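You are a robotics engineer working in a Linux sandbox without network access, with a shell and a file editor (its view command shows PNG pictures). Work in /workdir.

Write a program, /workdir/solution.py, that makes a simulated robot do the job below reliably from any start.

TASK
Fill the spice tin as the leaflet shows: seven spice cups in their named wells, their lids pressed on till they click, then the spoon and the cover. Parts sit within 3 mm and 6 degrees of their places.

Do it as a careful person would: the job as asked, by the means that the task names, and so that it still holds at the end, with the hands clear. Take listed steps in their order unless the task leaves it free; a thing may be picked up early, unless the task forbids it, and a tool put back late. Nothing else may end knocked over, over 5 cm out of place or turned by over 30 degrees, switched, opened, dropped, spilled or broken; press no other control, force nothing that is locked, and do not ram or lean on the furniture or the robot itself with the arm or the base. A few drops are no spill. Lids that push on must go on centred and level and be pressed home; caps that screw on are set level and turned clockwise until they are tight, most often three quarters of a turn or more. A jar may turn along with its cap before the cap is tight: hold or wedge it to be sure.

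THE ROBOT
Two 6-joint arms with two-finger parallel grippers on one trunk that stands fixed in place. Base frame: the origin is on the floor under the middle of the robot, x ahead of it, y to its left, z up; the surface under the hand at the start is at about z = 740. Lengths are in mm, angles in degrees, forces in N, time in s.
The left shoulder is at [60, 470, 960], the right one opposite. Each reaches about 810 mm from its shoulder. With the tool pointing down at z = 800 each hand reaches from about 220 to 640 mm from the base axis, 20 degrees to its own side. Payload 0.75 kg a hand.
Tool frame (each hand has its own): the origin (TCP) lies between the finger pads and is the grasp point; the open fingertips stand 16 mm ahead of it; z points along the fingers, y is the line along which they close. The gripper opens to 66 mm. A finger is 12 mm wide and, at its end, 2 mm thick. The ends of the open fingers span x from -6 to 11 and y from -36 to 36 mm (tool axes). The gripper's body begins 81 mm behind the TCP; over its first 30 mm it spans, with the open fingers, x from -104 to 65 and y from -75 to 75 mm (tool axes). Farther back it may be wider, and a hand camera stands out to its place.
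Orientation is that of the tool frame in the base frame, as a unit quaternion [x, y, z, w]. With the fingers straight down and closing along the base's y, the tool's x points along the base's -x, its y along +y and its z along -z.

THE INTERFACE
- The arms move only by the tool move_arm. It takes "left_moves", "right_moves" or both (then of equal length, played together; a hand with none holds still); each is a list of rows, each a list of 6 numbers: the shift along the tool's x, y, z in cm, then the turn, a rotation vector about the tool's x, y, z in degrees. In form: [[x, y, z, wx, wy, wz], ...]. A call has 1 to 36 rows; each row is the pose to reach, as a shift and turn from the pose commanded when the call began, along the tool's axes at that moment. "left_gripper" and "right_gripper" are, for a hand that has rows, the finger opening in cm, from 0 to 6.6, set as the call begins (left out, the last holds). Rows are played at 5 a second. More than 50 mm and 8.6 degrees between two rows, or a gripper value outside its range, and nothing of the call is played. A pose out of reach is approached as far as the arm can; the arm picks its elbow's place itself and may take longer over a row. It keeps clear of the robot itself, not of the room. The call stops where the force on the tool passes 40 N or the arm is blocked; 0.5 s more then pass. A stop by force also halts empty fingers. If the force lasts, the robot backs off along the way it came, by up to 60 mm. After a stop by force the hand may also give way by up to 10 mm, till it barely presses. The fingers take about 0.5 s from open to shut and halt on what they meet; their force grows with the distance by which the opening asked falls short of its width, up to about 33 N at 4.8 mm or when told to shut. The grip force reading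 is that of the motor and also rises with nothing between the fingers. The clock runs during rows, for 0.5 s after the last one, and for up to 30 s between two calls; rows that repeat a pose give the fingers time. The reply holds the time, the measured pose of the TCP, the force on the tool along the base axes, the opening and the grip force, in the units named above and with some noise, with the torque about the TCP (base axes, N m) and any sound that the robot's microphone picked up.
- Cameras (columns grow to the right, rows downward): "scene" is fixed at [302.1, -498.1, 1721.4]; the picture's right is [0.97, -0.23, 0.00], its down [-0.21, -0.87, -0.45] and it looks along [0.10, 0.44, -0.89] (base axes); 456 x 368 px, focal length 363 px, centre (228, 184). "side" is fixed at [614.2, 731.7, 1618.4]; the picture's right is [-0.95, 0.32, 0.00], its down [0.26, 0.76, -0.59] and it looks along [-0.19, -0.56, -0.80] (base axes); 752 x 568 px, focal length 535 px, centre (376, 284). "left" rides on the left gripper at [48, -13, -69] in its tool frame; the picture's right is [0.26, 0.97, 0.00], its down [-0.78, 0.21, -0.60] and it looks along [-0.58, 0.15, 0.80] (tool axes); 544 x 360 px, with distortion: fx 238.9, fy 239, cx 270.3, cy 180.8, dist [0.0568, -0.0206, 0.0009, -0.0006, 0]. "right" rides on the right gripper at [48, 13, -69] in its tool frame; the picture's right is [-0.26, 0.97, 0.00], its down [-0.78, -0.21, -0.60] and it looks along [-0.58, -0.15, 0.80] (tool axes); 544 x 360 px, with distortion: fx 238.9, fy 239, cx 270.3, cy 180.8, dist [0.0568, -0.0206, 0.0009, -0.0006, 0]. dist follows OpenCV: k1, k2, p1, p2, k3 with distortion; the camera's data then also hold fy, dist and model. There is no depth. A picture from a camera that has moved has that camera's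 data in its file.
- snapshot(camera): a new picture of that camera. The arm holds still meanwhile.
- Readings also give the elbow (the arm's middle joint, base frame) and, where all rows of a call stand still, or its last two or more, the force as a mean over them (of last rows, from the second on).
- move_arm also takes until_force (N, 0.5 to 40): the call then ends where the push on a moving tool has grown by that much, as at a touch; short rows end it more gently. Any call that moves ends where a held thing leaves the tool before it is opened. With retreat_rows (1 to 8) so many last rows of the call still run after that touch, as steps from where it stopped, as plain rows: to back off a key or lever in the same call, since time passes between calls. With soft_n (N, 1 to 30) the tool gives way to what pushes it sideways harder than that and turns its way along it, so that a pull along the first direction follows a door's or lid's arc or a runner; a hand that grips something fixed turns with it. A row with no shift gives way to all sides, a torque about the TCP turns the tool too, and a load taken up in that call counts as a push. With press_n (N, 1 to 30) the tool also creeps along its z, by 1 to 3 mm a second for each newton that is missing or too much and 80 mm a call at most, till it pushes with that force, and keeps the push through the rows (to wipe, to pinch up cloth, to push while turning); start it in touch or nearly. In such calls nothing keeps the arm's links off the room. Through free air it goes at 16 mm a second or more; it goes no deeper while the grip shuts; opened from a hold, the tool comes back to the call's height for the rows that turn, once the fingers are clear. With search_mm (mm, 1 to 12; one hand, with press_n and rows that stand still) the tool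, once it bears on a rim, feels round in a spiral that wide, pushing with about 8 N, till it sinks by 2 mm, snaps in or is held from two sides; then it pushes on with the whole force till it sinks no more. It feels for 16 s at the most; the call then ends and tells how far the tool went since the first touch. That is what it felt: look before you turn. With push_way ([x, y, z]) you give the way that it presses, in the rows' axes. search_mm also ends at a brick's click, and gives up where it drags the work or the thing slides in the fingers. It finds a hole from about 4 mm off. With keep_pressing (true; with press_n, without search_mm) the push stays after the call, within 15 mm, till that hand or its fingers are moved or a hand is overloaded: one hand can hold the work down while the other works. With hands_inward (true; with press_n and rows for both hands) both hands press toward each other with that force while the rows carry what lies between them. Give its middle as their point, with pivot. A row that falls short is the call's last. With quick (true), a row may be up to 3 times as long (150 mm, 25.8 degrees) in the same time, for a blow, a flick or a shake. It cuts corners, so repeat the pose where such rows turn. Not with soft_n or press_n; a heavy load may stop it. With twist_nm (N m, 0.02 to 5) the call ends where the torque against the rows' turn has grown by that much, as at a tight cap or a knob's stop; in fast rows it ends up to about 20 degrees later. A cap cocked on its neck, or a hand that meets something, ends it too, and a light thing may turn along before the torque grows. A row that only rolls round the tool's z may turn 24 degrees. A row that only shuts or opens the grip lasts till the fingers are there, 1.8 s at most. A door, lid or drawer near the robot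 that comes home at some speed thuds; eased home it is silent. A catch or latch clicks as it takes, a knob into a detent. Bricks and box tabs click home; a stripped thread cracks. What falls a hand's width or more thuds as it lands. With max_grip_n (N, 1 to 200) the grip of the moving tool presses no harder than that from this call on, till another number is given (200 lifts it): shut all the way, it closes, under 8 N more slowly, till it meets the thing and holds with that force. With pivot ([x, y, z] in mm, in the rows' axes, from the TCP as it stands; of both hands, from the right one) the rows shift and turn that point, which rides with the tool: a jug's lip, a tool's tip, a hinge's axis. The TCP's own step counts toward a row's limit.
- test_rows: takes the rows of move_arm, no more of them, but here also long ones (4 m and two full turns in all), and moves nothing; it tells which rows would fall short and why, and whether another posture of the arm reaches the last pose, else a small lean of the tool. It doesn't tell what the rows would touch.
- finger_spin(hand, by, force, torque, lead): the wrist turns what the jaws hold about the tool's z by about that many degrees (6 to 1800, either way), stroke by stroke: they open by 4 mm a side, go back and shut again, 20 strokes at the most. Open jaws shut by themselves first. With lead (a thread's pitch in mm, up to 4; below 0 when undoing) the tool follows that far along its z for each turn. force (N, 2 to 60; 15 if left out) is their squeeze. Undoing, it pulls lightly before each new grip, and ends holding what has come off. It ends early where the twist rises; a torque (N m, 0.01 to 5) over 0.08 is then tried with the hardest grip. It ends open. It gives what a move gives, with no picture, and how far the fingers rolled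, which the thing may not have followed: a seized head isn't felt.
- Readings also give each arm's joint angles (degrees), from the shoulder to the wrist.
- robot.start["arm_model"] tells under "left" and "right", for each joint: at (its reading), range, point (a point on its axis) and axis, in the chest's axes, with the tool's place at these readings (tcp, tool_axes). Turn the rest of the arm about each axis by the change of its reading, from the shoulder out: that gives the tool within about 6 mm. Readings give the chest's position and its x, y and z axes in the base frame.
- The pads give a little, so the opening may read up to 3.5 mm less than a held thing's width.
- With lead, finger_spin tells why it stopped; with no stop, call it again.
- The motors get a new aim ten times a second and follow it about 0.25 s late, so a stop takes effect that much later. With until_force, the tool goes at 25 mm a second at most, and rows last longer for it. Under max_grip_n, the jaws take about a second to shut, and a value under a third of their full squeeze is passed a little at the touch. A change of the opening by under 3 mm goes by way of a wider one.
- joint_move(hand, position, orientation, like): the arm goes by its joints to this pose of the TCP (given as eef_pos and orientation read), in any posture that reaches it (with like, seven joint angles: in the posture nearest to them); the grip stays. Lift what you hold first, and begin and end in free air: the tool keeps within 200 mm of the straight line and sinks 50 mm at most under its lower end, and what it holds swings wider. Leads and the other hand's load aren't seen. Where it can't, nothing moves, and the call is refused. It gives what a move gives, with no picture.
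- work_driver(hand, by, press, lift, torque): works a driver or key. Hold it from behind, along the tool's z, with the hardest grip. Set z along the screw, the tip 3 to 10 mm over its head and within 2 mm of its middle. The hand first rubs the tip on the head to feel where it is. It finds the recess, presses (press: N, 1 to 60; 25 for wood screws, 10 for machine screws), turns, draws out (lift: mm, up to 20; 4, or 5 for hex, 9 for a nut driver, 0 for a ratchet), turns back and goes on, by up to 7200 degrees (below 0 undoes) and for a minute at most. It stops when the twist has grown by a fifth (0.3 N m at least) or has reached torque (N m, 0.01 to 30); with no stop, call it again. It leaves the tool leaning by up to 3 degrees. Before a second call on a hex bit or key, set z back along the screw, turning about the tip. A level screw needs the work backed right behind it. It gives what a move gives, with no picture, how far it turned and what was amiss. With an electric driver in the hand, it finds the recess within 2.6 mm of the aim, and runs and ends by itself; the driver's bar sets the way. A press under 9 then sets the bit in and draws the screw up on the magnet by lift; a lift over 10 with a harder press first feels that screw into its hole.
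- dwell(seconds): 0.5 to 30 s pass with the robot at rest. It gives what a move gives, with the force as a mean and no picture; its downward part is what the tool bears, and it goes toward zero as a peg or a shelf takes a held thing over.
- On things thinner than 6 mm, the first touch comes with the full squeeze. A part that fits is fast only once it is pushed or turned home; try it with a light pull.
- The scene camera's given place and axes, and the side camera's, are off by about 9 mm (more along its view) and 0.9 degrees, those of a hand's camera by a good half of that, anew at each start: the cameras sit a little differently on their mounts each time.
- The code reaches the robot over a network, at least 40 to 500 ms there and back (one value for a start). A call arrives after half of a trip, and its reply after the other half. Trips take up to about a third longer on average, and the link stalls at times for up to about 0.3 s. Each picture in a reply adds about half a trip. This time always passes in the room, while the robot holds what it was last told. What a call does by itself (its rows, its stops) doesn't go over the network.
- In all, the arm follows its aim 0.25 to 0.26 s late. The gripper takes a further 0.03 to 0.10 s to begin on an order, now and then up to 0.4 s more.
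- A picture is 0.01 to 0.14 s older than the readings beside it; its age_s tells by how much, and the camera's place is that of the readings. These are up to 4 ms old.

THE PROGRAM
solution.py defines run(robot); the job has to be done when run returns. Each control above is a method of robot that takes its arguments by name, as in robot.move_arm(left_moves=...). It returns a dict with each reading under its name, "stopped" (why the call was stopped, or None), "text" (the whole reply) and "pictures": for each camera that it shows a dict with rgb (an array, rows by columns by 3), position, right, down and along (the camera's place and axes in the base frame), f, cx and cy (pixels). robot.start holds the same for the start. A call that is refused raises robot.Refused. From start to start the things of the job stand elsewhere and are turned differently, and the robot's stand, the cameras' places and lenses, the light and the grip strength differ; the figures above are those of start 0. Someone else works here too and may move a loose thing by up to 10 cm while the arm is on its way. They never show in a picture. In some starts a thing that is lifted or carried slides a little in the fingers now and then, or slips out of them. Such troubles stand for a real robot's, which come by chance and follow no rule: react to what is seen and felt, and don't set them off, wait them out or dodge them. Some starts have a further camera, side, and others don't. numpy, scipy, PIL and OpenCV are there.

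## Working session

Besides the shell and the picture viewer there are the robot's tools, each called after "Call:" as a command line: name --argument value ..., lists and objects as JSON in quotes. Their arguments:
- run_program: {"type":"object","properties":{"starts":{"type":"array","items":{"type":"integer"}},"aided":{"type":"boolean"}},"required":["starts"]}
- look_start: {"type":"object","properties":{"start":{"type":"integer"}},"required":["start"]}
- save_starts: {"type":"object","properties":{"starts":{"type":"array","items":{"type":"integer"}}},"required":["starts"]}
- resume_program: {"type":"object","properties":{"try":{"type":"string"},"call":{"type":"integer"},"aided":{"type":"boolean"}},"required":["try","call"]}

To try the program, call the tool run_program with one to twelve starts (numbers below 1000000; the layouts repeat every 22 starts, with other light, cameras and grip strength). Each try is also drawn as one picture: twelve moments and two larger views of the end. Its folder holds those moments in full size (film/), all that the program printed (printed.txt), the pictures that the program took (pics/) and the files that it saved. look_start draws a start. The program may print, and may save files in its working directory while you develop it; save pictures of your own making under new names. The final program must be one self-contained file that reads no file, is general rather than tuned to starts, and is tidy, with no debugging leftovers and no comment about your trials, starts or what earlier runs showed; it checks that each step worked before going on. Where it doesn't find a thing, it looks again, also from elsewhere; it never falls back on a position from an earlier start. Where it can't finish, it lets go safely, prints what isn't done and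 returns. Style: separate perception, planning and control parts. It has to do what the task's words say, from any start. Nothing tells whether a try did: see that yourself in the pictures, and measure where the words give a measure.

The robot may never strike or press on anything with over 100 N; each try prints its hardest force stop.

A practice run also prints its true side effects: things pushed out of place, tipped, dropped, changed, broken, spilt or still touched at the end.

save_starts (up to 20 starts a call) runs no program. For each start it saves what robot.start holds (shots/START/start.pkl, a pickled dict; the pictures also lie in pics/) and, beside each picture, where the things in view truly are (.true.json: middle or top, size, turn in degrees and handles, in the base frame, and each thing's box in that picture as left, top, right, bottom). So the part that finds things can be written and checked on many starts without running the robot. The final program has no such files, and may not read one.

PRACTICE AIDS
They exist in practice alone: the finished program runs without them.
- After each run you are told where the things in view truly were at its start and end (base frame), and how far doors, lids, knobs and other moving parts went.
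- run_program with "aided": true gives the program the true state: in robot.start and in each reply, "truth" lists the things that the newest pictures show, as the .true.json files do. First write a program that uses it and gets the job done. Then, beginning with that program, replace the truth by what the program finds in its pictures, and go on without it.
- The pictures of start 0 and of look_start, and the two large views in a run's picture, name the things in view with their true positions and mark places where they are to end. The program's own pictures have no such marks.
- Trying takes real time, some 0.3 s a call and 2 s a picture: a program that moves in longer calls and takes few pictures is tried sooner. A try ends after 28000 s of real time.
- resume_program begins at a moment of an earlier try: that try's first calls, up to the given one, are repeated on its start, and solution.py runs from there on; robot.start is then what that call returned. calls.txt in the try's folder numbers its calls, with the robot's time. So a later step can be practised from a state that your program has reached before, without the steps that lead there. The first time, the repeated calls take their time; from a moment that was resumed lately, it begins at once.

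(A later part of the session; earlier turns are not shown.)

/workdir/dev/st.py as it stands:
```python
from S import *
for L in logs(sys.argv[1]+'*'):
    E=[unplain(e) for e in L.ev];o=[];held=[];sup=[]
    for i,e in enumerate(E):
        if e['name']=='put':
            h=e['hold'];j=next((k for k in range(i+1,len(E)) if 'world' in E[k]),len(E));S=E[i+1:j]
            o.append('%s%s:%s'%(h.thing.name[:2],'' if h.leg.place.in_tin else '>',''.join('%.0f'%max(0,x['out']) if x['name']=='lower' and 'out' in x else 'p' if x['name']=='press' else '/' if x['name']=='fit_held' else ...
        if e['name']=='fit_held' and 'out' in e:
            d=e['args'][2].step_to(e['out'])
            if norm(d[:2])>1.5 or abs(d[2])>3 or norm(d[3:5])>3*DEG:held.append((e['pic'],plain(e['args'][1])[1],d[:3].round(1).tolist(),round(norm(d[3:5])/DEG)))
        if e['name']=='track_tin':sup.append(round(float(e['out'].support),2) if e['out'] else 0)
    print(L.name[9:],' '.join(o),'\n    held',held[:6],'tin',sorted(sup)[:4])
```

```bash
cd /workdir; cat src/50* src/55*
```

```text
# ======================================================================================================================
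# Planning: paths, and places to look from
# ======================================================================================================================

CRUISE = 112.0      # an empty hand clears everything on the table at this height


def swung(hand, point, swing, lean):
    """The tool at a point, its lean swung inward from the arm's own bearing."""
    return Pose(point, tool_axes(bearing(point - shoulder(hand)) - SIDE[hand] * swing, lean))


def rest_pose(hand):
    return swung(hand, np.array([330, SIDE[hand] * 500, 1040.0]), 60 * DEG, 10 * DEG)


def reachable(hand, pose):
    return in_range(inverse(hand, pose))


def aloft(pose):
    return pose.shifted(UP * max(0, TABLE + CRUISE - pose(hand_points(66))[:, 2].min()))


def straight_path(hand, start, goal, step=25):
    turn = start.step_to(goal)[3:]
    return [inverse(hand, Pose(start.p + (goal.p - start.p) * s, start.R @ rot(turn * s)))
            for s in eased(max(norm(goal.p - start.p) / step, norm(turn) / (5 * DEG)))]


def travel_path(hand, start, goal):
    """Takes an empty hand up, across by its joints, and down."""
    up, over = aloft(start), aloft(goal)
    a, b = inverse(hand, up), inverse(hand, over)
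    shares = eased(max(norm(over.p - up.p) / 38, abs(b - a).max() / (7 * DEG)))
    return (straight_path(hand, start, up) + [inverse(hand, aloft(forward(hand, a + (b - a) * s))) for s in shares]
            + straight_path(hand, over, goal))


def lookouts(view, centre, sideways, heights):
    """The views that this camera would have from safe poses on the robot's side of a point."""
    hand, views = view.calibration.hand, []
    for dx, dy, height, swing, lean in itertools.product(range(-280, 30, 50), sideways, heights,
                                                         (15, 45, 80, 120), (0, 15, 30, 45, 58)):
        pose = swung(hand, at_height(centre + [dx, SIDE[hand] * dy, 0], height), swing * DEG, lean * DEG)
        body = pose(HAND_BODY)
        if body[:, 0].min() > 170 and body[:, 2].min() > TABLE + CRUISE + 15 and reachable(hand, pose):
            views.append(view.foreseen_from(pose))
    return views


def shortest_round(start, views):
    """The views' tool poses, each the nearest to the one before."""
    poses, left = [start], [view.tool for view in views]
    while left:
        poses.append(left.pop(np.argmin([norm(poses[-1].step_to(p) * np.repeat([1, 300], 3)) for p in left])))
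    return poses[1:]


def survey_poses(view, centre, points, earlier, count, height):
    """Poses that between them show the most of those points that the earlier views have shown least."""
    free = cv2.erode(view.free, np.ones((41, 41)))
    views = lookouts(view, centre, range(-60, 560, 75), [height])
    shown = np.array([plain_sight(v, points, free) for v in views])
    worth, chosen = 0.2 ** sum((plain_sight(v, points, free) for v in earlier), np.zeros(len(points))), []
    for _ in range(count):
        best = np.argmax(shown @ worth)
        worth = np.where(shown[best], 0.2 * worth, worth)
        chosen.append(views[best])
    return shortest_round(view.tool, chosen)


def overhead_pose(mounts, point):
    """A hand, and a pose for it, that have its camera straight over a point."""
    for lean, swing, hand in itertools.product((24, 14, 33, 43, 6, 52), (20, 45, 70, 100, 130), mounts):
        axes = swung(hand, point, swing * DEG, lean * DEG).R
        pose = aloft(Pose(point - axes @ mounts[hand].p, axes))
        if reachable(hand, pose):
            return hand, pose
    return None, None


def vantage_path(view, free, centre):
    """Takes the tool up and back, without tilting it, to where the most of the tin shows in the free pixels."""
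    hand, start = view.calibration.hand, view.tool
    marks, homeward = at_height(centre, 35) + np.vstack([ring(24) * 108, ring(12) * 55]), shoulder(hand) - start.p
    poses = [start.shifted(UP * rise - heading(bearing(start.R[:, 0])) * back + heading(bearing(homeward)) * home)
             for rise, back, home in itertools.product((60, 110), range(0, 161, 40), (0, 50))]
    goal = max((pose for pose in poses if reachable(hand, pose)), default=start, key=lambda pose: (
        plain_sight(view.foreseen_from(pose), marks, free).mean() - norm(pose.p - start.p) / 800))
    corner = start.shifted((goal.p - start.p) * [0.15, 0.15, 1])
    return straight_path(hand, start, corner) + straight_path(hand, corner, goal)


def calibration_poses(view, centre, count):
    """Poses that show the tin, and between them tell the most about the arm's errors."""
    hand, marks, options = view.calibration.hand, at_height(centre, 15) + np.vstack([ring(12) * 100, ring(6) * 55]), []
    for v in lookouts(view, centre, range(-100, 260, 50), (150, 210, 280)):
        ray = v.camera.p - at_height(centre, 15)
        if sample(v.free, v.project(marks)).mean() > 0.8 and norm(ray[:2]) < 0.9 * ray[2]:
            seen = v.camera.inverse() @ Pose(centre)
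            J = slopes(lambda x: Pose(centre).step_to(Calibration(hand, x).camera(v.q) @ seen), view.calibration.errors)
            J = J * CALIBRATION_DOUBT / (POSTURE_NOISE[:, None] * max(1, norm(ray) / 220) ** 2)
            options.append((v, J.T @ J))
    known, chosen = np.eye(12), []
    for _ in range(min(count, len(options))):
        v, gain = options.pop(np.argmin([np.trace(np.linalg.inv(known + gain)) for _, gain in options]))
        known += gain
        chosen.append(v)
    return shortest_round(view.tool, chosen)


# ======================================================================================================================
# Planning: which hand takes a part, how it holds it, and the way it carries it
# ======================================================================================================================

PLATFORM_FRONT, PLATFORM_TOP = 180.0, 838.0       # the robot's own base plate
LEANS = np.array([6, 14, 22, 28, 33, 38, 43, 50, 57]) * DEG
SWINGS = np.r_[12:90:6, 90:181:15, -12:-90:-6, -90:-170:-15] * DEG
HOVER = 85.0                                      # how far over a grip the hand looks and arrives

# Where a part is to go: its foot there (in the tin's frame, if `in_tin`), and how deep it sinks in on the way.
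Place = namedtuple("Place", "foot entry in_tin")

# One hand's carrying of a part: the lean of the fingers, and the bearing of that lean at either end.
Leg = namedtuple("Leg", "cost hand lean pick_head put_head place")
NO_LEG = Leg(np.inf, *[None] * 5)

# A shift of the tin by a pinch on its rim. The leg's place is that of the pinch.
Slide = namedtuple("Slide", "cost leg shift")


def grip_pose(shape, foot, head, lean):
    axes = tool_axes(head, lean)
    middle = foot + UP * (shape.grip.tip + shape.grip.depth * np.cos(lean) + 6 * np.sin(lean))
    return Pose(middle - axes @ [3, 0, 16 - shape.grip.depth], axes)


@dataclass
class Hold:
    """A thing in the fingers, and the leg that it is on."""
    thing: Thing
    leg: Leg
    part: Pose      # its foot, in the tool frame

    def corners(self):
        return self.part(cylinder(*self.thing.shape.solids[0]))

    def tool_at(self, foot):
        """The tool's pose at the end of the leg, with the thing upright and its foot at this point."""
        axes = tool_axes(self.leg.put_head, self.leg.lean)
        axes = rot(np.cross(axes @ self.part.R[:, 2], UP)) @ axes
        return Pose(foot - axes @ self.part.p, axes)


def swing_of(hand, point, head):
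    return wrap(SIDE[hand] * (bearing(point - shoulder(hand)) - head))


def cheapest(options):
    return min(options, key=lambda option: option.cost, default=NO_LEG)


class Planner:
    """Plans for the world as it stands at one moment."""

    def __init__(self, world):
        self.world, self.solids, self.known = world, world.solids(), {}

    def foot_of(self, place):
        return self.world.tin(place.foot) if place.in_tin else place.foot

    def clearance(self, points, but=None):
        """Each point's distance from the surroundings, leaving out what stands right at `but`."""
        def beside(places):
            return abs(norm(places[..., None, :2] - self.solids[:, :2]) - self.solids[:, 2])

        x, y, z = points.T
        gaps = np.maximum(beside(points) - self.solids[:, 3], z[:, None] - self.solids[:, 4])
        front, low, high = self.world.leaflet
        return np.min([(gaps if but is None else gaps[:, beside(but) > 5]).min(1), z - TABLE,
                       np.maximum(x - PLATFORM_FRONT, z - PLATFORM_TOP) - 5,
                       np.max([front + 0.45 * (z - TABLE) - x, low - y, y - high], axis=0)], axis=0)

    def stance_cost(self, hand, shape, foot, head, lean, opening):
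        """How awkward a grip is: the nearer to joint limits and to other things, the more. Infinite if it can't be."""
        key = hand, shape.grip, tuple(foot), head, lean, opening
            self.known[key] = np.inf
            pose = grip_pose(shape, foot, head, lean)
            if reachable(hand, pose):
                q = np.array([inverse(hand, pose), inverse(hand, aloft(pose.shifted(UP * HOVER)))])
                slack = np.minimum(q - JOINT_LOW, JOINT_HIGH - q).min(0)
                gaps = self.clearance(pose(hand_points(opening)), but=foot)
                gap = min(gaps.min(), gaps[-len(HAND_BODY):].min() - 6)
                if slack.min() > 0 and gap > 1:
                    self.known[key] = 20 / (gap + 1) + 3 * np.sum(np.exp(-slack / (8 * DEG)))

    def head_choices(self, hand, thing, start, end):
        """The heads to pick and to put with, and an extra cost for each pair of them."""
        if thing.bowl is None:
            picks, puts = (bearing(foot - shoulder(hand)) - SIDE[hand] * SWINGS for foot in (start, end))
            return picks, puts, 0
        # Shut on its flat sides the spoon turns to suit the fingers; its edges have to be met squarely.
        quarters, slants = np.array([(k, s) for k in range(4) for s in (range(-30, 31, 10) if k % 2 == 0 else [0])]).T
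        extra = np.where((quarters[:, None] - np.arange(4)) % 2, np.inf, 0)
        extra += (4 * (quarters % 2) + abs(slants) / 15)[:, None]
        puts = bearing(self.world.tin.R[:, 0]) + np.arange(4) * 90 * DEG
        return thing.bowl + (90 * quarters + slants) * DEG, puts, extra

    def direct(self, thing, place, start=None, hands=HANDS):
        """The best single leg for a thing."""
        start, end, grip, legs = thing.foot if start is None else start, self.foot_of(place), thing.shape.grip, []
        for hand in hands:
            if norm((np.array([start, end]) - shoulder(hand))[:, :2]).max() > 780:
                continue
            picks, puts, extra = self.head_choices(hand, thing, start, end)
            a, b = swing_of(hand, start, picks)[:, None], swing_of(hand, end, puts)
            extra = extra + np.where(a * b > 0, 0.4 * (abs(a) + abs(b)) + 3 * (a < 0), np.inf)
            for lean in LEANS:
                putting = [self.stance_cost(hand, thing.shape, end, head, lean, grip.loose) for head in puts]
                if min(putting) < np.inf:
                    picking = [self.stance_cost(hand, thing.shape, start, head, lean, grip.wide) for head in picks]
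                    cost = extra + ((lean - 24 * DEG) / (14 * DEG)) ** 2 + np.add.outer(picking, putting)
                    i, j = np.unravel_index(cost.argmin(), cost.shape)
                    legs.append(Leg(cost[i, j], hand, lean, picks[i], puts[j], place))
        return cheapest(legs)

    def free_spots(self, thing):
        """Places on the table with room for a thing."""
        world, radius = self.world, thing.shape.radius
        spots = plan_grid(world.tin.p, 560, 20.0).reshape(-1, 3)
        spots = spots[(spots[:, 0] < world.leaflet[0] - radius - 30) & (world.room_at(spots, but=thing) > radius + 22)]
        return [foot for foot in spots if world.table.from_edge(foot) > radius + 18]

    def relay(self, thing, place):
        """The first of two legs: to a spot on the table from which the thing can be taken on."""
        spots, legs = self.free_spots(thing), []
        first = min(HANDS, key=lambda hand: norm(thing.foot - shoulder(hand)))
        for second in HANDS:
            def awkwardness(foot):
                stretch = sum((norm((foot - shoulder(hand))[:2]) - 480) ** 2 for hand in (first, second))
                return stretch / 200 + 0.2 * norm(foot - thing.foot) - min(self.world.room_at(foot, thing), 80)

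            for foot in sorted(spots, key=awkwardness)[:12:3]:
                onward = self.direct(thing, place, foot, [second])
                if onward.cost < np.inf:
                    leg = self.direct(thing, Place(foot, 0, False), hands=[first])
                    legs.append(leg._replace(cost=leg.cost + onward.cost))
        return cheapest(legs)

    def route(self, thing, place):
        """The leg to do next for a thing: straight to its place, or else to a spot on the way."""
        leg = self.direct(thing, place)
        return leg if leg.cost < 25 or thing.shape is SPOON else cheapest([leg, self.relay(thing, place)])

    def with_tin_shifted(self, shift):
        world = copy.copy(self.world)
        world.tin = world.tin.shifted(shift)
        return Planner(world)

    def towing(self, thing, place):
        """The first of one or two slides that take the tin just far enough for the thing to be put in."""
        shifts = [way * length for length in range(20, 150, 15) for way in ring(36) if self.tin_has_room(way * length)]
        slides, best = [self.sliding(shift) for shift in shifts], NO_LEG
        for shift, slide in zip(shifts, slides):
            if slide.cost < best.cost and self.helps(shift, thing, place):
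                best = slide
        for shift in shifts:
            if best.cost == np.inf and self.helps(shift, thing, place):
                best = cheapest(s._replace(cost=s.cost + self.with_tin_shifted(s.shift).sliding(shift - s.shift).cost)
                                for s in slides if s.cost < np.inf)
        return best

    def helps(self, shift, thing, place):
        return self.with_tin_shifted(shift - 10 * unit(shift)).route(thing, place).cost < np.inf

    def tin_has_room(self, shift):
        world = self.world
        track = world.tin.p + np.outer([0.25, 0.5, 0.75, 1], shift)
        return (all(norm((track - t.foot)[:, :2]).min() > TIN_RADIUS + t.shape.radius + 8 for t in world.things)
                and world.table.from_edge(track[-1]) > TIN_RADIUS - 10
                and track[-1, 0] < world.leaflet[0] - TIN_RADIUS - 20)

    def sliding(self, shift):
        """The best way to pull the tin along, or else to push it."""
        if not self.tin_has_room(shift):
            return NO_LEG
        tin, slides = self.world.tin, []
        for hand, pushes, slant, side, lean in itertools.product(HANDS, (0, 1), range(-24, 25, 8), (-90, 90), LEANS):
            around = bearing(shift) + (180 + slant / 3 if pushes else slant) * DEG
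            foot, head = tin.p + RIM_RADIUS * heading(around), around + side * DEG
            if reachable(hand, grip_pose(RIM, foot + shift, head, lean)):
                leg = Leg(self.stance_cost(hand, RIM, foot, head, lean, RIM.grip.wide), hand, lean, head, head,
                          Place(tin.inverse()(foot), 0, True))
                slides.append(Slide(leg.cost + 3 * lean + 8 * pushes + abs(slant) / 6 + norm(shift) / 12, leg, shift))
        return cheapest(slides)

    def onward(self, hold, place):
        """The leg under way, led to a place anew with the grip that it has."""
        leg, thing, end, legs = hold.leg, hold.thing, self.foot_of(place), []
        for head in self.head_choices(leg.hand, thing, end, end)[1]:
            swing = swing_of(leg.hand, end, head)
            faces_right = thing.bowl is None or abs(wrap(head - leg.put_head, np.pi)) < 45 * DEG
            if faces_right and swing * swing_of(leg.hand, thing.foot, leg.pick_head) > 0:
                cost = self.stance_cost(leg.hand, thing.shape, end, head, leg.lean, thing.shape.grip.loose)
                legs.append(leg._replace(cost=cost + 0.4 * abs(swing), put_head=head, place=place))
        return cheapest(legs)

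    def parking(self, hold):
        """The leg under way, led to a free spot near where it began. The spoon goes back into its stand."""
        thing = hold.thing
        spots = [] if thing.shape is SPOON else self.free_spots(thing)
        for foot in sorted(spots, key=lambda foot: norm(foot - thing.foot)):
            leg = self.onward(hold, Place(foot, 0, False))
            if leg.cost < np.inf:
                return leg
        return hold.leg._replace(put_head=hold.leg.pick_head, place=Place(thing.foot, 19, False))

    def next_lid(self, hand):
        """The lid to fetch next and its well, so that few lids have to change hands, and `hand` goes on if it can."""
        lids, names = self.world.all_of(LID), [name for name in self.world.filled if name not in self.world.lidded]
        legs = [[self.direct(lid, lid_place(name)) for name in names] for lid in lids]
        costs = np.minimum([[leg.cost for leg in row] for row in legs], 30)
        i, j = min(zip(*linear_sum_assignment(costs)),
                   key=lambda pair: costs[pair] + 10 * (legs[pair[0]][pair[1]].hand != hand))
        return lids[i], names[j]

    def carry_path(self, hand, start, goal, opening, load):
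        """Carries a load (its corners in the tool frame) upright, and no higher than need be, to over a pose."""
        wrists = [pose([0, 0, -HAND_LENGTH]) - shoulder(hand) for pose in (start, goal)]
        a, b = (np.array([bearing(w), norm(w[:2]), wrap(bearing(pose.R[:, 0]) - bearing(w))])
                for w, pose in zip(wrists, (start, goal)))
        points = np.vstack([hand_points(opening)[::2], load])
        lowest, best = start(load)[:, 2].min() - TABLE, (-np.inf, None)
        for height, pull in sorted(itertools.product(range(58, 140, 10), (0, 50, 100, 160, -50)),
                                   key=lambda choice: choice[0] + 0.25 * abs(choice[1])):
            poses = []
            for s in eased(max((norm(goal.p - start.p) + 2 * abs(pull)) / 28, abs(b - a)[::2].sum() / (6 * DEG))):
                around, out, swing = a + (b - a) * s
                axes = rot_z(around + swing - a[0] - a[2]) @ start.R
                wrist = heading(around) * (out - 4 * s * (1 - s) * pull) + UP * (wrists[0][2] + height - lowest)
                poses.append(Pose(shoulder(hand) + wrist + axes[:, 2] * HAND_LENGTH, axes))
            gap = min(self.clearance(pose(points)).min() - 20 * (not reachable(hand, pose)) for pose in poses)
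            best = max(best, (gap, poses), key=lambda option: option[0])
            if gap > 10:
                break
        return straight_path(hand, start, Pose(np.r_[start.p[:2], best[1][0].p[2]], start.R), 15) + [
            inverse(hand, pose) for pose in best[1]]


def cup_place(name):
    return Place(WELLS[name] + UP * WELL_FLOOR, 14, True)


def lid_place(name):
    return Place(WELLS[name] + UP * LID_SEAT, 5, True)


SPOON_PLACE, COVER_PLACE = Place(SOCKET + UP * 12, 22, True), Place(UP * 14, 15, True)
```

```bash
cd /workdir; cat src/60* src/65*; python dev/st.py 019; cat dev/build.sh dev/h.py dev/plain.py
```

```text
# ======================================================================================================================
# Control: one soft arm
# ======================================================================================================================

class Setback(Exception):
    """A step did not work; it may be tried again."""


class Impasse(Exception):
    """The job can't go on."""


class Arm:
    """Moves one arm so that it arrives in spite of its joints' sag and friction. All poses are calibrated ones."""

    SMALLEST_TURN = np.array([0.04, 0.08, 0.1, 0.1, 0.1, 0.3]) * DEG
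    HARDEST_PULL = 14.0

    def __init__(self, robot, hand):
        self.robot, self.hand, self.calibration = robot, hand, Calibration(hand)
        self.aim = None                   # the joint angles of the pose last commanded
        self.in_step = False              # whether the robot is known to hold that very aim
        self.bias = np.zeros((2, 6))      # what the model of sag and friction has been found to miss
        self.load = 0.0                   # the weight in the fingers, N
        self.sounds = []
        self.take(robot.start)

    def take(self, reply):
        """Keeps a reply's readings; the finely read TCP sharpens the coarsely read joint angles."""
        q = np.radians(np.delete(reply[self.hand + "_joint angles"], 2))
        J, miss = jacobian(self.hand, q), reply[self.hand + "_eef_pos"] - forward(self.hand, q).p
        self.reading = q + np.linalg.solve(J.T @ J + np.eye(6) * (5 / DEG) ** 2, J.T @ miss)
        self.opening = reply[self.hand + "_gripper_width"]
        self.force = np.array(reply[self.hand + "_contact_force"])
        if reply.get("heard"):
            self.sounds.append(str(reply["heard"]))

    @property
    def q(self):
        return self.reading + self.calibration.offset

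    @property
    def pose(self):
        return forward(self.hand, self.q)

    def heard(self, sound):
        return any(sound in heard for heard in self.sounds)

    def look(self):
        return View(self.robot.snapshot(camera=self.hand)["pictures"][self.hand], self.calibration, self.opening)

    def get_in_step(self):
        """Rows count from the commanded pose, which only a move to an absolute pose makes known. Needs free air."""
        if not self.in_step:
            pose = forward(self.hand, self.reading).shifted(5 * UP)
            aim = inverse(self.hand, pose)
            self.take(self.robot.joint_move(hand=self.hand, position=pose.p.tolist(),
                                            orientation=Rotation.from_matrix(pose.R).as_quat().tolist(),
                                            like=np.insert(aim / DEG, 2, 0).tolist()))
            self.aim, self.in_step = aim, True

    def play(self, aims, opening=None, **options):
        """Commands a list of joint aims, cut into rows and calls of lawful length."""
        steps = []
        for a, b in zip([self.aim] + list(aims), aims):
            step = forward(self.hand, a).step_to(forward(self.hand, b))
            count = int(max(norm(step[:3]) / 44, norm(step[3:]) / (7.5 * DEG))) + 1
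            steps += list(np.linspace(a, b, count + 1)[1:])
        if opening is not None:
            options[self.hand + "_gripper"] = opening / 10
        for part in np.array_split(steps, (len(steps) + 35) // 36):
            origin = forward(self.hand, self.aim)
            rows = [origin.step_to(forward(self.hand, q)) / np.repeat([10, DEG], 3) for q in part]
            reply = self.robot.move_arm(**{self.hand + "_moves": np.round(rows, 5).tolist()}, **options)
            self.take(reply)
            self.aim = part[-1]
            if reply["stopped"]:
                self.aim, self.in_step = self.reading, False
                raise Setback("the move stopped: %s" % reply["stopped"])

    def bend(self, q, force, point=(0, 0, 0)):
        """How far the joints give to a force on the tool."""
        return jacobian(self.hand, q, point).T @ force / STIFFNESS

    def lag(self, q):
        """How far each joint sags, and how far it trails its aim through friction."""
        arm_lever = (2 * UPPER_ARM * np.sin(q[1] + UPPER_ARM_BEND) + 1.2 * FOREARM * np.sin(q[1] + q[2])
                     + 77 * np.sin(q[1] + q[2] + q[4])) / 1000
        hand_lever = np.sin(q[1] + q[2]) * np.sin(q[3]) * np.sin(q[4])
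        sag = np.array([0, 1.63 * arm_lever, 0.53, -0.6 * hand_lever, 0, 0]) * DEG + self.bend(q, -self.load * UP)
        return sag, np.array([0.31, 0.14 + 0.87 * arm_lever, 0.45, 0.13, 0.12, 0.3]) * DEG

    def follow(self, path, learn=True, **options):
        """Goes along a list of joint angles. `learn` is for moves that end in free air.

        A joint that turns is aimed ahead by its friction; one that is to stay is aimed where it is.
        """
        goal, way, aims = self.reading, np.zeros(6), []
        for q in np.array(path) - self.calibration.offset:
            turns = (abs(q - goal) > self.SMALLEST_TURN) | ((q - goal) * way > 0)
            way, goal = np.where(turns, np.sign(q - goal), way), np.where(turns, q, goal)
            sag, trail = self.lag(goal) + self.bias
            aims.append(goal - sag + trail * way)
        self.play(aims, **options)
        if learn:
            self.bias += 0.06 * np.clip(self.reading - goal, -0.5 * DEG, 0.5 * DEG) * [abs(way), -way]

    def line(self, goal, step=20, **options):
        self.follow(straight_path(self.hand, self.pose, goal, step), **options)

    def travel(self, goal, **options):
        self.follow(travel_path(self.hand, self.pose, goal), **options)

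    def settle(self, goal, within, point=(0, 0, 0)):
        """Goes to a pose, and corrects until a point that rides with the tool is that near its place."""
        for _ in range(3):
            self.line(goal)
            if norm((self.pose(point) - goal(point)) * [1, 1, 0.3]) < within:
                break

    def lower(self, goal, slack=3):
        """Goes down to a pose in short steps, unless something is in the way. Tells how far short the tool stays."""
        drop = self.pose.p[2] - goal.p[2]
        for left in np.linspace(drop, 0, int(abs(drop) / 11) + 2)[1:]:
            self.line(goal.shifted(UP * left), step=5, learn=False)
            if self.pose.p[2] - goal.p[2] > left + slack:
                break
        return self.pose.p[2] - goal.p[2]

    def press(self, force):
        """Adds to the downward push."""
        self.play([self.aim + self.bend(self.q, -force * UP)] * 2)

    def drag(self, shift):
        """Slides a heavy thing over the table, pulling the harder the farther the tool stays behind."""
        start, pull = self.pose, np.zeros(3)
        for share in [*np.linspace(0, 1, int(norm(shift) / 10) + 2)[1:], 1, 1]:
            goal = start.shifted(share * shift)
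            q = inverse(self.hand, goal)
            self.follow([q + self.bend(q, pull)] * 2, learn=False)
            J = jacobian(self.hand, q)[:2]
            pull[:2] += 0.7 * np.linalg.solve(J / STIFFNESS @ J.T, (goal.p - self.pose.p)[:2])
            pull *= self.HARDEST_PULL / max(norm(pull), self.HARDEST_PULL)

    def relax(self):
        """Takes any push off, so that the tool stays where it is."""
        self.follow([self.q] * 2, learn=False)

    def set_fingers(self, opening, squeeze=200):
        self.play([self.aim], opening=opening, max_grip_n=squeeze)


# ======================================================================================================================
# Control: looking about
# ======================================================================================================================

class Rig:
    """The two arms. One works at a time, while the other rests out of its way."""

    def __init__(self, robot):
        self.arms = {hand: Arm(robot, hand) for hand in HANDS}
        self.arm = self.arms["left"]

    def rest(self):
        self.arm.get_in_step()
        self.arm.travel(rest_pose(self.arm.hand), opening=66)

    def use(self, hand):
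        if hand != self.arm.hand:
            self.rest()
            self.arm = self.arms[hand]
        self.arm.get_in_step()
        return self.arm


class Scout:
    """Carries the hand cameras over the table and keeps the world up to date."""

    def __init__(self, rig, world):
        self.rig, self.world = rig, world
        self.last_view = {}

    def look_from(self, hand, pose):
        arm = self.rig.use(hand)
        arm.travel(pose, opening=66)
        self.last_view[hand] = arm.look()
        return self.last_view[hand]

    def seek_tin(self, hand):
        """Looks from one place after another until the tin shows. Gives that view and its fit."""
        for y, x in itertools.product((60, -40, 160), (450, 380, 520)):
            pose = swung(hand, np.array([x, y + SIDE[hand] * 110, 1010.0]), 15 * DEG, 35 * DEG)
            if reachable(hand, pose):
                view = self.look_from(hand, pose)
                fit = find_tin(view, [x + 70, y], 280)
                if fit:
                    return view, fit
        raise Setback("the tin is not to be seen")

    def calibrate_arm(self, hand):
        """Calibrates an arm by views of the tin. Gives the tin's pose and those views."""
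        for count in (7, 8, 10):
            view, fit = self.seek_tin(hand)
            views = [view] + [self.look_from(hand, pose) for pose in calibration_poses(view, fit.pose.p, count)]
            fits = [fit] + [find_tin(v, fit.pose.p, 150) for v in views[1:]]
            tin, agreeing = calibrate(view.calibration, [pair for pair in zip(views, fits) if pair[1]])
            if agreeing >= 6:
                return tin, refreshed(views)
        raise Setback("the views of the %s camera don't agree" % hand)

    def survey(self, hand, centre, points, earlier, count, height):
        """Views of those of the points that lie within a hand's range."""
        points = points[norm((points - shoulder(hand))[:, :2]) < 780] + 20 * UP
        if not len(points):
            return []
        poses = survey_poses(self.last_view[hand], centre, points, earlier, count, height)
        return [self.look_from(hand, pose) for pose in poses]

    def survey_side(self, hand, centre, earlier, height):
        points = centre + np.array([[x, SIDE[hand] * y, 0] for x in range(-290, 260, 36) for y in range(0, 600, 40)])
        return self.survey(hand, centre, points, earlier, 6, height)

    def get_bearings(self):
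        """Calibrates both arms and looks for the parts. Tells whether all were found."""
        world, tins, table_tints, views = self.world, {}, {}, []
        for hand in reversed(HANDS):
            tins[hand], own = self.calibrate_arm(hand)
            table_tints[hand] = tint_at(own, tins[hand].p + ring(60) * 145)
            views += own + self.survey_side(hand, tins[hand].p, own, 260)
        world.tin = levelled(match_waists({hand: arm.calibration for hand, arm in self.rig.arms.items()}, tins))
        world.take_stock(refreshed(views), table_tints)
        for hand, height in (("left", 210), ("right", 210), ("right", 300), ("left", 300)):
            if world.missing():
                views += self.survey_side(hand, world.tin.p, views, height)
                world.take_stock(views, table_tints)
        return not world.missing()

    def find_tin_again(self):
        world = self.world
        for hand in sorted(HANDS, key=lambda hand: hand != self.rig.arm.hand):
            views = self.survey(hand, world.tin.p, plan_grid(world.tin.p, 180, 30.0).reshape(-1, 3), [], 3, 220)
            fits = [fit for fit in (track_tin(view, world.tin, world.filled, view.free) for view in views) if fit]
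            if fits:
                world.tin = levelled(max(fits, key=lambda fit: fit.support * fit.seen).pose)
                return
        raise Impasse("the tin is not to be found")

    def find_again(self, thing):
        """Looks for a thing ever farther from where it was last known to be."""
        world, views = self.world, []
        near, far = sorted(HANDS, key=lambda hand: norm(thing.foot - shoulder(hand)))
        for hand, reach, count, height in ((near, 120, 3, 190), (far, 200, 3, 230), (near, 700, 8, 260),
                                           (far, 700, 8, 260)):
            points = plan_grid(thing.foot, reach, 30.0).reshape(-1, 3)
            points = points[[world.table.from_edge(point) > -40 for point in points]]
            views += self.survey(hand, world.tin.p, points, views, count, height)
            for score, foot in spot_in_all(views, thing.shape, world.table):
                if score > 0.4 and world.could_be(thing, foot, views):
                    thing.foot = foot
                    return
        raise Impasse("the %s is not to be found" % thing)

    def measure_bowl(self, spoon):
        """Finds which way the spoon faces in its stand."""
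        hands = sorted(HANDS, key=lambda hand: norm(spoon.foot - shoulder(hand)))
        hand, pose = overhead_pose({hand: self.rig.arms[hand].calibration.mount for hand in hands}, spoon.foot)
        if hand is None:
            raise Impasse("the spoon is out of reach")
        view = self.look_from(hand, pose)
        foot = self.world.sighting(spoon, view, 125)
        if foot is None:
            self.find_again(spoon)
        else:
            spoon.foot, spoon.bowl = foot, bowl_bearing(view, foot) if norm(foot - spoon.foot) < 20 else None
139 ga:2 ca:1 ch:2 tu:3p3 ma:2 co:13p2 mu:1 li:2pp li:0pp li:1p li:2p li:1pp li:1p li:1pp sp:2 co:1 
    held [] tin [0.57, 0.64, 0.64, 0.65]
147 ga:1 ca: ca:13p2 ch: ch:13p2 tu:2 ma:12p2 co:2 mu:1 li:1pp li:1pp li:1p li:2pp li:2pp li:2pp li:0p sp:1 co:2 
    held [] tin [0, 0.62, 0.65, 0.65]
148 ga:2 ca:1 ch:1 tu:2 ma:11p1 co:2 mu:2 li:1p li:1p li:1p li:3pp li:1p li:1pp li:2p sp:0 co:2 
    held [(94, 'COVER', [0.1, -1.6, 0.7], 0)] tin [0.61, 0.62, 0.64, 0.65]
152 ga: ga:0 ca:1 ch:2 tu:2 ma:2 co:2 mu:2 li:2p li:0p li:3p li:2pp li:3p li:4pp li:1pp sp:22p1 co:1 
    held [(35, 'CUP', [-0.8, 1.4, -1.8], 1), (43, 'CUP', [-1.2, 1.2, -2.7], 1)] tin [0.63, 0.64, 0.65, 0.65]
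153 ga:2 ca:2 ch:2 tu:3 ma:0 co:1 mu:1 li:1pp li:1pp li:0pp li:1p li:3p li:1pp li:1p sp:0 co:1 
    held [(34, 'CUP', [0.6, -0.3, -3.3], 1), (46, 'CUP', [0.0, 0.9, -8.3], 2)] tin [0.6, 0.6, 0.63, 0.64]
154 ga:1 ca:12p2 ch:0 tu:2 ma:2 co:13p3 mu:2 li:2p li:2p li:1p li:1pp li:2pp li:1p li>:1 li:2p sp:7p7 co:2 
    held [] tin [0.65, 0.65, 0.67, 0.68]
155 ga:2 ca:1 ch:1 tu:2 ma:11p1 co:1 mu:2 li:1pp li:0p li:2pp li:2pp li:3p li:2p li:3p sp:3 co:1 
    held [] tin [0, 0, 0.62, 0.65]
157 ga:1 ca:11p1 ch:1 tu:2 ma:2 co:1 mu:0 li:2pp li:2pp li:1pp li:1p li:1p li:0pp li:1pp sp:1 co:2 
    held [(51, 'CUP', [1.0, -1.7, 0.8], 2), (91, 'LID', [1.8, -1.9, -0.0], 0)] tin [0.6, 0.64, 0.67, 0.68]
cd /workdir; if [ "$1" = final ]; then cat src/*.py > solution.py; else cat src/*.py dev/plain.py dev/h.py "$@" > solution.py; fi; python -m py_compile solution.py && python -m pyflakes solution.py 2>/dev/null
import pickle,time,traceback
np.set_printoptions(precision=1,suppress=True,linewidth=250)
EV=[];PICS=[];ST=dict(t=0,call=0,depth=0,truth=[]);TR=open('trace.txt','w',buffering=1)
def say(*a):print('%4d %4d'%(ST['t'],ST['call']),' '*ST['depth'],*a,file=TR)
def short(x):
    n=type(x).__name__
    if n=='View':return 'v%s'%getattr(x,'idx','?')
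    if n=='Fit':return 'fit(%s t%.1f s%.2f/%.2f)'%(x.pose.p,tilt_of(x.pose)/DEG,x.support,x.seen)
    if n=='Pose':return str(x.p)
    if n=='Thing':return '%s%s'%(x.name,x.foot)
    if n=='Leg':return 'leg(%s c%.0f l%.0f h%.0f>%.0f %s)'%(x.hand,x.cost,x.lean/DEG,x.pick_head/DEG,x.put_head/DEG,'tin' if x.place.in_tin else x.place.foot) if x.hand else 'noleg'
    if n=='Shape':return plain(x)[1] or '?'
    if isinstance(x,np.ndarray):return str(x) if x.size<4 else ''
    if isinstance(x,(float,np.floating)):return '%.2f'%x
    if isinstance(x,(str,int,bool,np.generic)) or x is None:return str(x)
    return ''
def watch(owner,name,enter=False,quiet=False):
    f=owner[name] if isinstance(owner,dict) else getattr(owner,name)
    def g(*a,**k):
        e=dict(name=name,args=plain(a),kw=plain(k),t=ST['t'],call=ST['call'],pic=len(PICS)-1);EV.append(e);s=' '.join(filter(None,map(short,a)))
        if enter:
            j=ST['job'];e.update(world=plain(j.world),hold=plain(j.hold),hand=j.arm.hand,arms={h:dict(errors=A.calibration.errors,aim=A.aim,bias=A.bias.copy(),in_step=A.in_step) for h,A in j.rig.arms.items()})
            say(name.upper(),s);ST['depth']+=1
        try:r=f(*a,**k)
        except Exception as x:say('!!',name,repr(x));raise
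        finally:ST['depth']-=enter
        e['out']=plain(r)
        if not enter and not quiet:say(name,s,'->',short(r),*([a[0].pose.p,'F',a[0].force,'w',a[0].opening] if owner is Arm else []))
        elif enter and r is not None:say('=',short(r))
        return r
    if isinstance(owner,dict):owner[name]=g
    else:setattr(owner,name,g)
class Proxy:
    def __init__(s,r):s.r=r;s.start=r.start;s.Refused=r.Refused
    def __getattr__(s,n):
        def g(**k):
            r=getattr(s.r,n)(**k);ST['t']=r.get('time',ST['t']);ST['call']+=1;ST['reply']=r
            if r.get('heard') or r.get('stopped'):say('**',r.get('heard'),r.get('stopped'))
            return r
        return g
_look=Arm.look
def look(a):
    v=_look(a);r=ST['reply'];v.idx=len(PICS);p=dict(r['pictures'][a.hand]);p['rgb']=cv2.imencode('.png',p['rgb'],[16,1])[1].tobytes();T=r.get('truth') or []
    PICS.append(dict(hand=a.hand,pic=p,opening=a.opening,truth=T,t=ST['t']));t=min(T,key=lambda t:norm(t['centre']-a.pose.p),default=None)
    say('look v%d'%v.idx,a.hand,a.pose.p,'w',a.opening,*([t['name'],t['centre'],'tilt',t['tilt']] if t else []));return v
Arm.look=look
for n in 'fit_part track_tin find_tin fit_held bowl_bearing socket_is_filled'.split():watch(globals(),n)
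for n in 'settle lower press set_fingers drag'.split():watch(Arm,n)
for n in 'bring close_in grasp tow put check recover set_aside'.split():watch(Job,n,True)
for n in 'calibrate_arm find_again find_tin_again measure_bowl'.split():watch(Scout,n,True)
watch(World,'take_stock',True)
_fc=World.follow_changes
def fc(w,v):
    b=[t.foot for t in w.things];r=_fc(w,v)
    for t,f in zip(w.things,b):
        if t.foot is not f:say('MOVED',t.name,f,t.foot)
    return r
World.follow_changes=fc
_init=Job.__init__
def init(j,r):_init(j,r);ST['job']=j
Job.__init__=init
_run=run
def run(robot):
    try:_run(Proxy(robot))
    except Exception:say(traceback.format_exc());print(traceback.format_exc()[-400:])
    finally:pickle.dump(dict(ev=EV,pics=PICS,errors={h:a.calibration.errors for h,a in ST['job'].rig.arms.items()}),open('ev.pkl','wb'))
SHAPES=dict(CUP=CUP,LID=LID,SPOON=SPOON,STAND=STAND,COVER=COVER)
def plain(x):
    n=type(x).__name__
    if n=='View':return ('@View',getattr(x,'idx',None))
    if n=='Shape':return ('@Shape',next((k for k,v in SHAPES.items() if v is x),None))
    if n in('Pose','Thing','World','Hold'):return ('@obj',n,plain(x.__dict__))
    if n in('Place','Leg','Fit','Spot','Grip'):return ('@nt',n,[plain(v) for v in x])
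    if isinstance(x,np.ndarray):return x.copy() if x.size<3000 else None
    if isinstance(x,dict):return {k:plain(v) for k,v in x.items()}
    if isinstance(x,(list,tuple)):return [plain(v) for v in x]
    if isinstance(x,(str,int,float,bool,np.generic)) or x is None:return x
    return n
def unplain(x,V=None):
    if isinstance(x,tuple):
        if x[0]=='@View':return V(x[1]) if V and x[1] is not None else None
        if x[0]=='@Shape':return SHAPES.get(x[1])
        if x[0]=='@nt':return globals()[x[1]](*unplain(x[2],V))
        o=object.__new__(globals()[x[1]]);o.__dict__.update(unplain(x[2],V));return o
    if isinstance(x,dict):return {k:unplain(v,V) for k,v in x.items()}
    if isinstance(x,list):return [unplain(v,V) for v in x]
    return x
```

```bash
cd /workdir; cat runs/019_start147/printed.txt; grep -n "BRING cardamom" -A75 runs/019_start147/trace.txt | cut -c1-190
```

```text
Setback: the garam masala cup is not where it was.
Setback: the move stopped: stopped in row 8 (left hand): the held thing left the tool; the commanded pose is now the measured one.
Setback: the move stopped: stopped in row 9 (left hand): the held thing left the tool; the commanded pose is now the measured one.
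The tin is filled and covered.
186: 543  216  BRING cardamom[431.3 504.2 740. ]
187- 543  216   CLOSE_IN cardamom[431.3 504.2 740. ] leg(left c8 l38 h-61>-71 tin)
188- 548  218    look v96 left [428.2 511.3 867.2] w 66.0
189- 548  218    fit_part v96 ? [431.3 504.2 740. ] 40 -> fit([430.6 502.6 740.3] t0.0 s1.00/1.00)
190- 548  218   = True
191- 548  218   GRASP cardamom[430.6 502.6 740. ] leg(left c8 l38 h-61>-71 tin)
192- 550  220    look v97 left [428.1 510.8 814.4] w 66.0
193- 550  220    fit_part v97 ? [430.6 502.6 740. ] 40 -> fit([430.4 502.4 739.6] t0.0 s0.87/1.00)
194- 551  221    settle [426.5 509.3 801.5] 1.50 -> None [427.2 510.  801.6] F [1.4 0.9 2.5] w 66.0
195- 554  223    lower [426.5 509.3 780.5] -> 1.15 [429.7 510.9 781.6] F [-4.8 -1.7  4. ] w 66.0
196- 557  225    set_fingers 0 24 -> None [430.9 511.6 782.2] F [-2.4 -1.  -0.6] w 52.1
197- 557  225   = [-19.8   0.1  38. ]
198- 557  225   PUT 
199- 559  226    ** None stopped in row 8 (left hand): the held thing left the tool; the commanded pose is now the measured one
200- 559  226    !! put Setback('the move stopped: stopped in row 8 (left hand): the held thing left the tool; the commanded pose is now the measured one')
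201- 559  226   RECOVER 
202- 561  228    set_fingers 10.00 -> None [439.6 514.7 843. ] F [ 1.3 -0.2  0.2] w 9.9
203- 564  230    FIND_AGAIN cardamom[438.5 512.5 740. ]
204- 567  232     look v98 left [482.7 534.2 931.8] w 66.0
205- 569  234     look v99 left [430.7 458.9 929. ] w 66.0
206- 574  236     look v100 left [434.1 532.8 930. ] w 66.0
207- 574  236   CLOSE_IN cardamom[436.4 504.5 740. ] leg(left c8 l38 h-61>-71 tin)
208- 578  238    look v101 left [432.5 511.4 866.3] w 66.0
209- 578  238    fit_part v101 ? [436.4 504.5 740. ] 40 -> fit([436.2 504.8 740.2] t0.0 s1.00/1.00)
210- 578  238   = True
211- 578  238   GRASP cardamom[436.2 504.8 740. ] leg(left c8 l38 h-61>-71 tin)
212- 580  240    look v102 left [433.5 511.8 813.8] w 66.0
213- 580  240    fit_part v102 ? [436.2 504.8 740. ] 40 -> fit([435.9 505.  740.2] t0.0 s0.80/1.00)
214- 581  241    settle [432.1 511.9 801.5] 1.50 -> None [432.6 511.8 802. ] F [2.6 0.4 3.5] w 66.0
215- 584  243    lower [432.1 511.9 780.5] -> -0.87 [432.7 512.1 779.6] F [-3.5 -1.2  3.2] w 66.0
216- 586  245    set_fingers 0 24 -> None [434.3 512.7 780.4] F [-2.7 -1.3  1.2] w 52.1
217- 586  245   = [-19.1   0.1  36.4]
218- 586  245   PUT 
219- 592  247    look v103 left [568.   27.7 837.8] w 52.1
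220- 592  247    fit_part v103 CUP [570.8  20.3 797.4] 6 -> fit([570.   21.2 798.4] t0.7 s0.70/0.72)
221- 592  247    fit_held v103 CUP [-19.1   0.1  36.4] -> [-19.4   0.3  35. ]
222- 592  247    track_tin v103 [511.6  -6.2 740. ] -> fit([511.4  -5.9 740.3] t0.1 s0.93/0.50)
223- 596  250    settle [571.1  29.  801.8] 1 [-19.4   0.3  35. ] -> None [571.1  28.1 802.3] F [ 1.1 -0.5 -5.4] w 52.1
224- 597  251    lower [571.1  29.  782.8] -> 12.87 [571.3  27.7 795.7] F [-4.8  4.3  5.5] w 52.1
225- 598  252    press 3 -> None [569.3  31.4 785.3] F [-0.6  0.8  3.5] w 52.1
226- 599  253    lower [571.1  29.  782.8] -> 1.82 [571.1  28.7 784.6] F [-13.3   8.9   5.1] w 52.1
227- 601  255    set_fingers 59 -> None [570.9  28.6 784.7] F [ 0.2 -1.3  1.4] w 58.9
228- 604  257    set_fingers 66 -> None [570.6  29.1 869.4] F [ 5.8 -3.3 -4.6] w 66.0
229- 604  257   CHECK cardamom[573.1  22.1 744. ]
230- 604  258    look v104 left [570.6  29.1 869.4] w 66.0
231- 604  258    track_tin v104 [511.4  -5.9 740. ] -> fit([511.4  -6.3 740.1] t0.1 s0.81/0.77)
232- 604  258    fit_part v104 CUP [573.2  22.2 744.2] 8 -> fit([573.   21.4 744.7] t0.0 s1.00/1.00)
233- 604  258   = True
234- 604  258  BRING chilli[580.5 191.  740. ]
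235- 604  258   CLOSE_IN chilli[580.5 191.  740. ] leg(left c12 l43 h-76>-57 tin)
236- 607  260    look v105 left [579.3 198.5 866.8] w 66.0
237- 607  260    fit_part v105 ? [580.5 191.  740. ] 40 -> fit([580.  191.1 740.4] t0.0 s1.00/1.00)
238- 607  260   = True
239- 607  260   GRASP chilli[580.  191.1 740. ] leg(left c12 l43 h-76>-57 tin)
240- 609  262    look v106 left [578.  198.6 813. ] w 66.0
241- 609  262    fit_part v106 ? [580.  191.1 740. ] 40 -> fit([579.9 191.1 740.1] t0.0 s0.84/1.00)
242- 609  263    settle [577.9 199.2 800.7] 1.50 -> None [577.  199.8 800.5] F [ 1.4 -0.8  3.4] w 66.0
243- 612  265    lower [577.9 199.2 779.7] -> 2.36 [579.5 199.5 782.1] F [-8.4  3.   3.7] w 66.0
244- 615  267    set_fingers 0 24 -> None [579.9 198.9 782.7] F [ 0.5 -0.4 -0.2] w 51.8
245- 615  267   = [-23.8   0.1  36.3]
246- 615  267   PUT 
247- 617  268    ** None stopped in row 9 (left hand): the held thing left the tool; the commanded pose is now the measured one
248- 617  268    !! put Setback('the move stopped: stopped in row 9 (left hand): the held thing left the tool; the commanded pose is now the measured one')
249- 617  268   RECOVER 
250- 619  270    set_fingers 10.00 -> None [587.4 192.6 849.1] F [ 0.3 -1.  -4.2] w 9.9
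251- 621  272    FIND_AGAIN chilli[585.  189.1 740. ]
252- 623  274     look v107 left [530.7 234.  929.7] w 66.0
253- 625  276     look v108 left [482.1 234.7 930.1] w 66.0
254- 629  278     look v109 left [531.5 158.9 929.8] w 66.0
255- 629  278   CLOSE_IN chilli[586.7 184.6 740. ] leg(left c12 l43 h-76>-57 tin)
256- 633  280    look v110 left [583.9 191.9 866.4] w 66.0
257- 633  280    fit_part v110 ? [586.7 184.6 740. ] 40 -> fit([586.5 184.2 740.5] t0.0 s1.00/1.00)
258- 633  280   = True
259- 633  280   GRASP chilli[586.5 184.2 740. ] leg(left c12 l43 h-76>-57 tin)
260- 635  282    look v111 left [583.5 191.9 811. ] w 66.0
261- 635  282    fit_part v111 ? [586.5 184.2 740. ] 40 -> fit([586.9 184.5 740.1] t0.0 s0.88/1.00)
```

```bash
cd /workdir; for s in 152 154; do grep -n "BRING spoon" -A42 runs/019_start$s/trace.txt | cut -c1-170 | grep -A22 PUT; done; ls runs/019_start154 runs/019_start154/film
```

```text
466- 609  379   PUT 
467- 613  381    look v92 right [397.1 -19.  864.9] w 4.9
468- 613  381    fit_held v92 SPOON [-15.3   0.   54.4] -> [-15.3   0.   54.4]
469- 613  381    track_tin v92 [486.1  -7.  740. ] -> fit([486.7  -5.4 739.9] t0.4 s0.67/0.36)
470- 616  384    settle [398.4 -18.3 833.5] 1 [-15.3   0.   54.4] -> None [399.5 -17.3 834.6] F [ 1.   0.2 -5.3] w 4.9
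471- 618  385    lower [398.4 -18.3 806.5] -> 22.22 [399.  -17.6 828.8] F [2.2 0.5 8.3] w 4.9
472- 619  386    press 3 -> None [398.2 -20.1 822. ] F [2.5 2.1 3.2] w 4.9
473- 622  388    lower [398.4 -18.3 806.5] -> 1.08 [398.4 -18.9 807.6] F [1.6 1.  5.9] w 4.9
474- 624  390    set_fingers 30 -> None [399.3 -18.  808.4] F [ 4.9  5.7 -0.3] w 30.0
475- 627  392    set_fingers 66 -> None [399.9 -17.4 869.9] F [ 3.3  3.3 -4.9] w 66.1
476- 627  392   CHECK spoon[397.8 -12.7 752. ]
477- 627  393    look v93 right [399.9 -17.4 869.9] w 66.1
478- 627  393    track_tin v93 [486.7  -5.4 740. ] -> fit([486.6  -6.3 740.6] t0.4 s0.64/0.51)
479- 627  393    socket_is_filled v93 [486.6  -6.3 740.6] -> True
480- 627  393   = True
481- 627  393  BRING cover[ 531.3 -284.1  740. ]
482- 627  393   CLOSE_IN cover[ 531.3 -284.1  740. ] leg(right c2 l28 h76>77 tin)
483- 630  395    look v94 right [ 529.5 -290.6  912.8] w 66.1
484- 630  395    fit_part v94 ? [ 531.3 -284.1  740. ] 40 -> fit([ 532.2 -282.4  738.5] t0.0 s0.95/0.72)
485- 630  395   = True
486- 630  395   GRASP cover[ 532.2 -282.4  740. ] leg(right c2 l28 h76>77 tin)
487- 632  397    look v95 right [ 529.8 -289.   866. ] w 50.2
488- 632  397    fit_part v95 ? [ 532.2 -282.4  740. ] 40 -> fit([ 532.  -282.   738.4] t0.0 s0.85/0.55)
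--
493- 640  403   PUT 
483- 608  391   PUT 
484- 612  393    look v93 left [476.3  87.2 863.2] w 5.1
485- 612  393    fit_held v93 SPOON [-18.9   0.   52. ] -> [-18.9   0.   52. ]
486- 612  393    track_tin v93 [564.3  77.  740. ] -> fit([565.   76.9 739.6] t0.1 s0.77/0.19)
487- 615  396    settle [476.2  87.1 832.3] 1 [-18.9   0.   52. ] -> None [476.4  87.4 832.3] F [-8.1  5.1  0.7] w 5.1
488- 620  399    lower [476.2  87.1 805.3] -> 6.76 [477.   85.3 812. ] F [ 0.5  1.2 11.5] w 5.1
489- 621  400    press 3 -> None [476.6  85.  812.1] F [-2.   0.3 13.3] w 5.1
490- 622  401    lower [476.2  87.1 805.3] -> 6.86 [476.5  85.2 812.1] F [-5.8  4.   8.1] w 5.1
491- 624  403    set_fingers 30 -> None [476.3  84.9 812.2] F [ 1.7 -1.3 -1. ] w 30.0
492- 627  405    set_fingers 66 -> None [476.2  84.5 869.3] F [-2.6  1.4 -0.4] w 65.9
493- 627  405   CHECK spoon[476.7  77.1 752. ]
494- 627  406    look v94 left [476.2  84.5 869.3] w 65.9
495- 627  406    track_tin v94 [565.   76.9 740. ] -> fit([565.   77.2 740.4] t0.2 s0.72/0.49)
496- 627  406    socket_is_filled v94 [565.   77.2 740.4] -> True
497- 627  406   = True
498- 627  406  BRING cover[ 548.7 -217.6  740. ]
499- 627  406   CLOSE_IN cover[ 548.7 -217.6  740. ] leg(right c9 l50 h75>59 tin)
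500- 635  409    look v95 right [ 546.8 -224.5  911.9] w 65.9
501- 635  409    fit_part v95 ? [ 548.7 -217.6  740. ] 40 -> fit([ 549.9 -216.6  739.5] t0.0 s0.99/0.59)
502- 635  409   = True
503- 635  409   GRASP cover[ 549.9 -216.6  740. ] leg(right c9 l50 h75>59 tin)
504- 637  411    look v96 right [ 549.1 -225.8  862.6] w 49.7
505- 637  411    fit_part v96 ? [ 549.9 -216.6  740. ] 40 -> fit([ 549.4 -216.5  738.9] t0.0 s0.96/0.45)
--
510- 645  419   PUT 
runs/019_start154:
calls.txt
ev.pkl
film
film.png
pics
printed.txt
solution.py
trace.txt

runs/019_start154/film:
00_0s.png
01_26s.png
02_50s.png
03_81s.png
04_140s.png
05_175s.png
06_220s.png
07_280s.png
08_348s.png
09_457s.png
10_567s.png
11_669s.png
```

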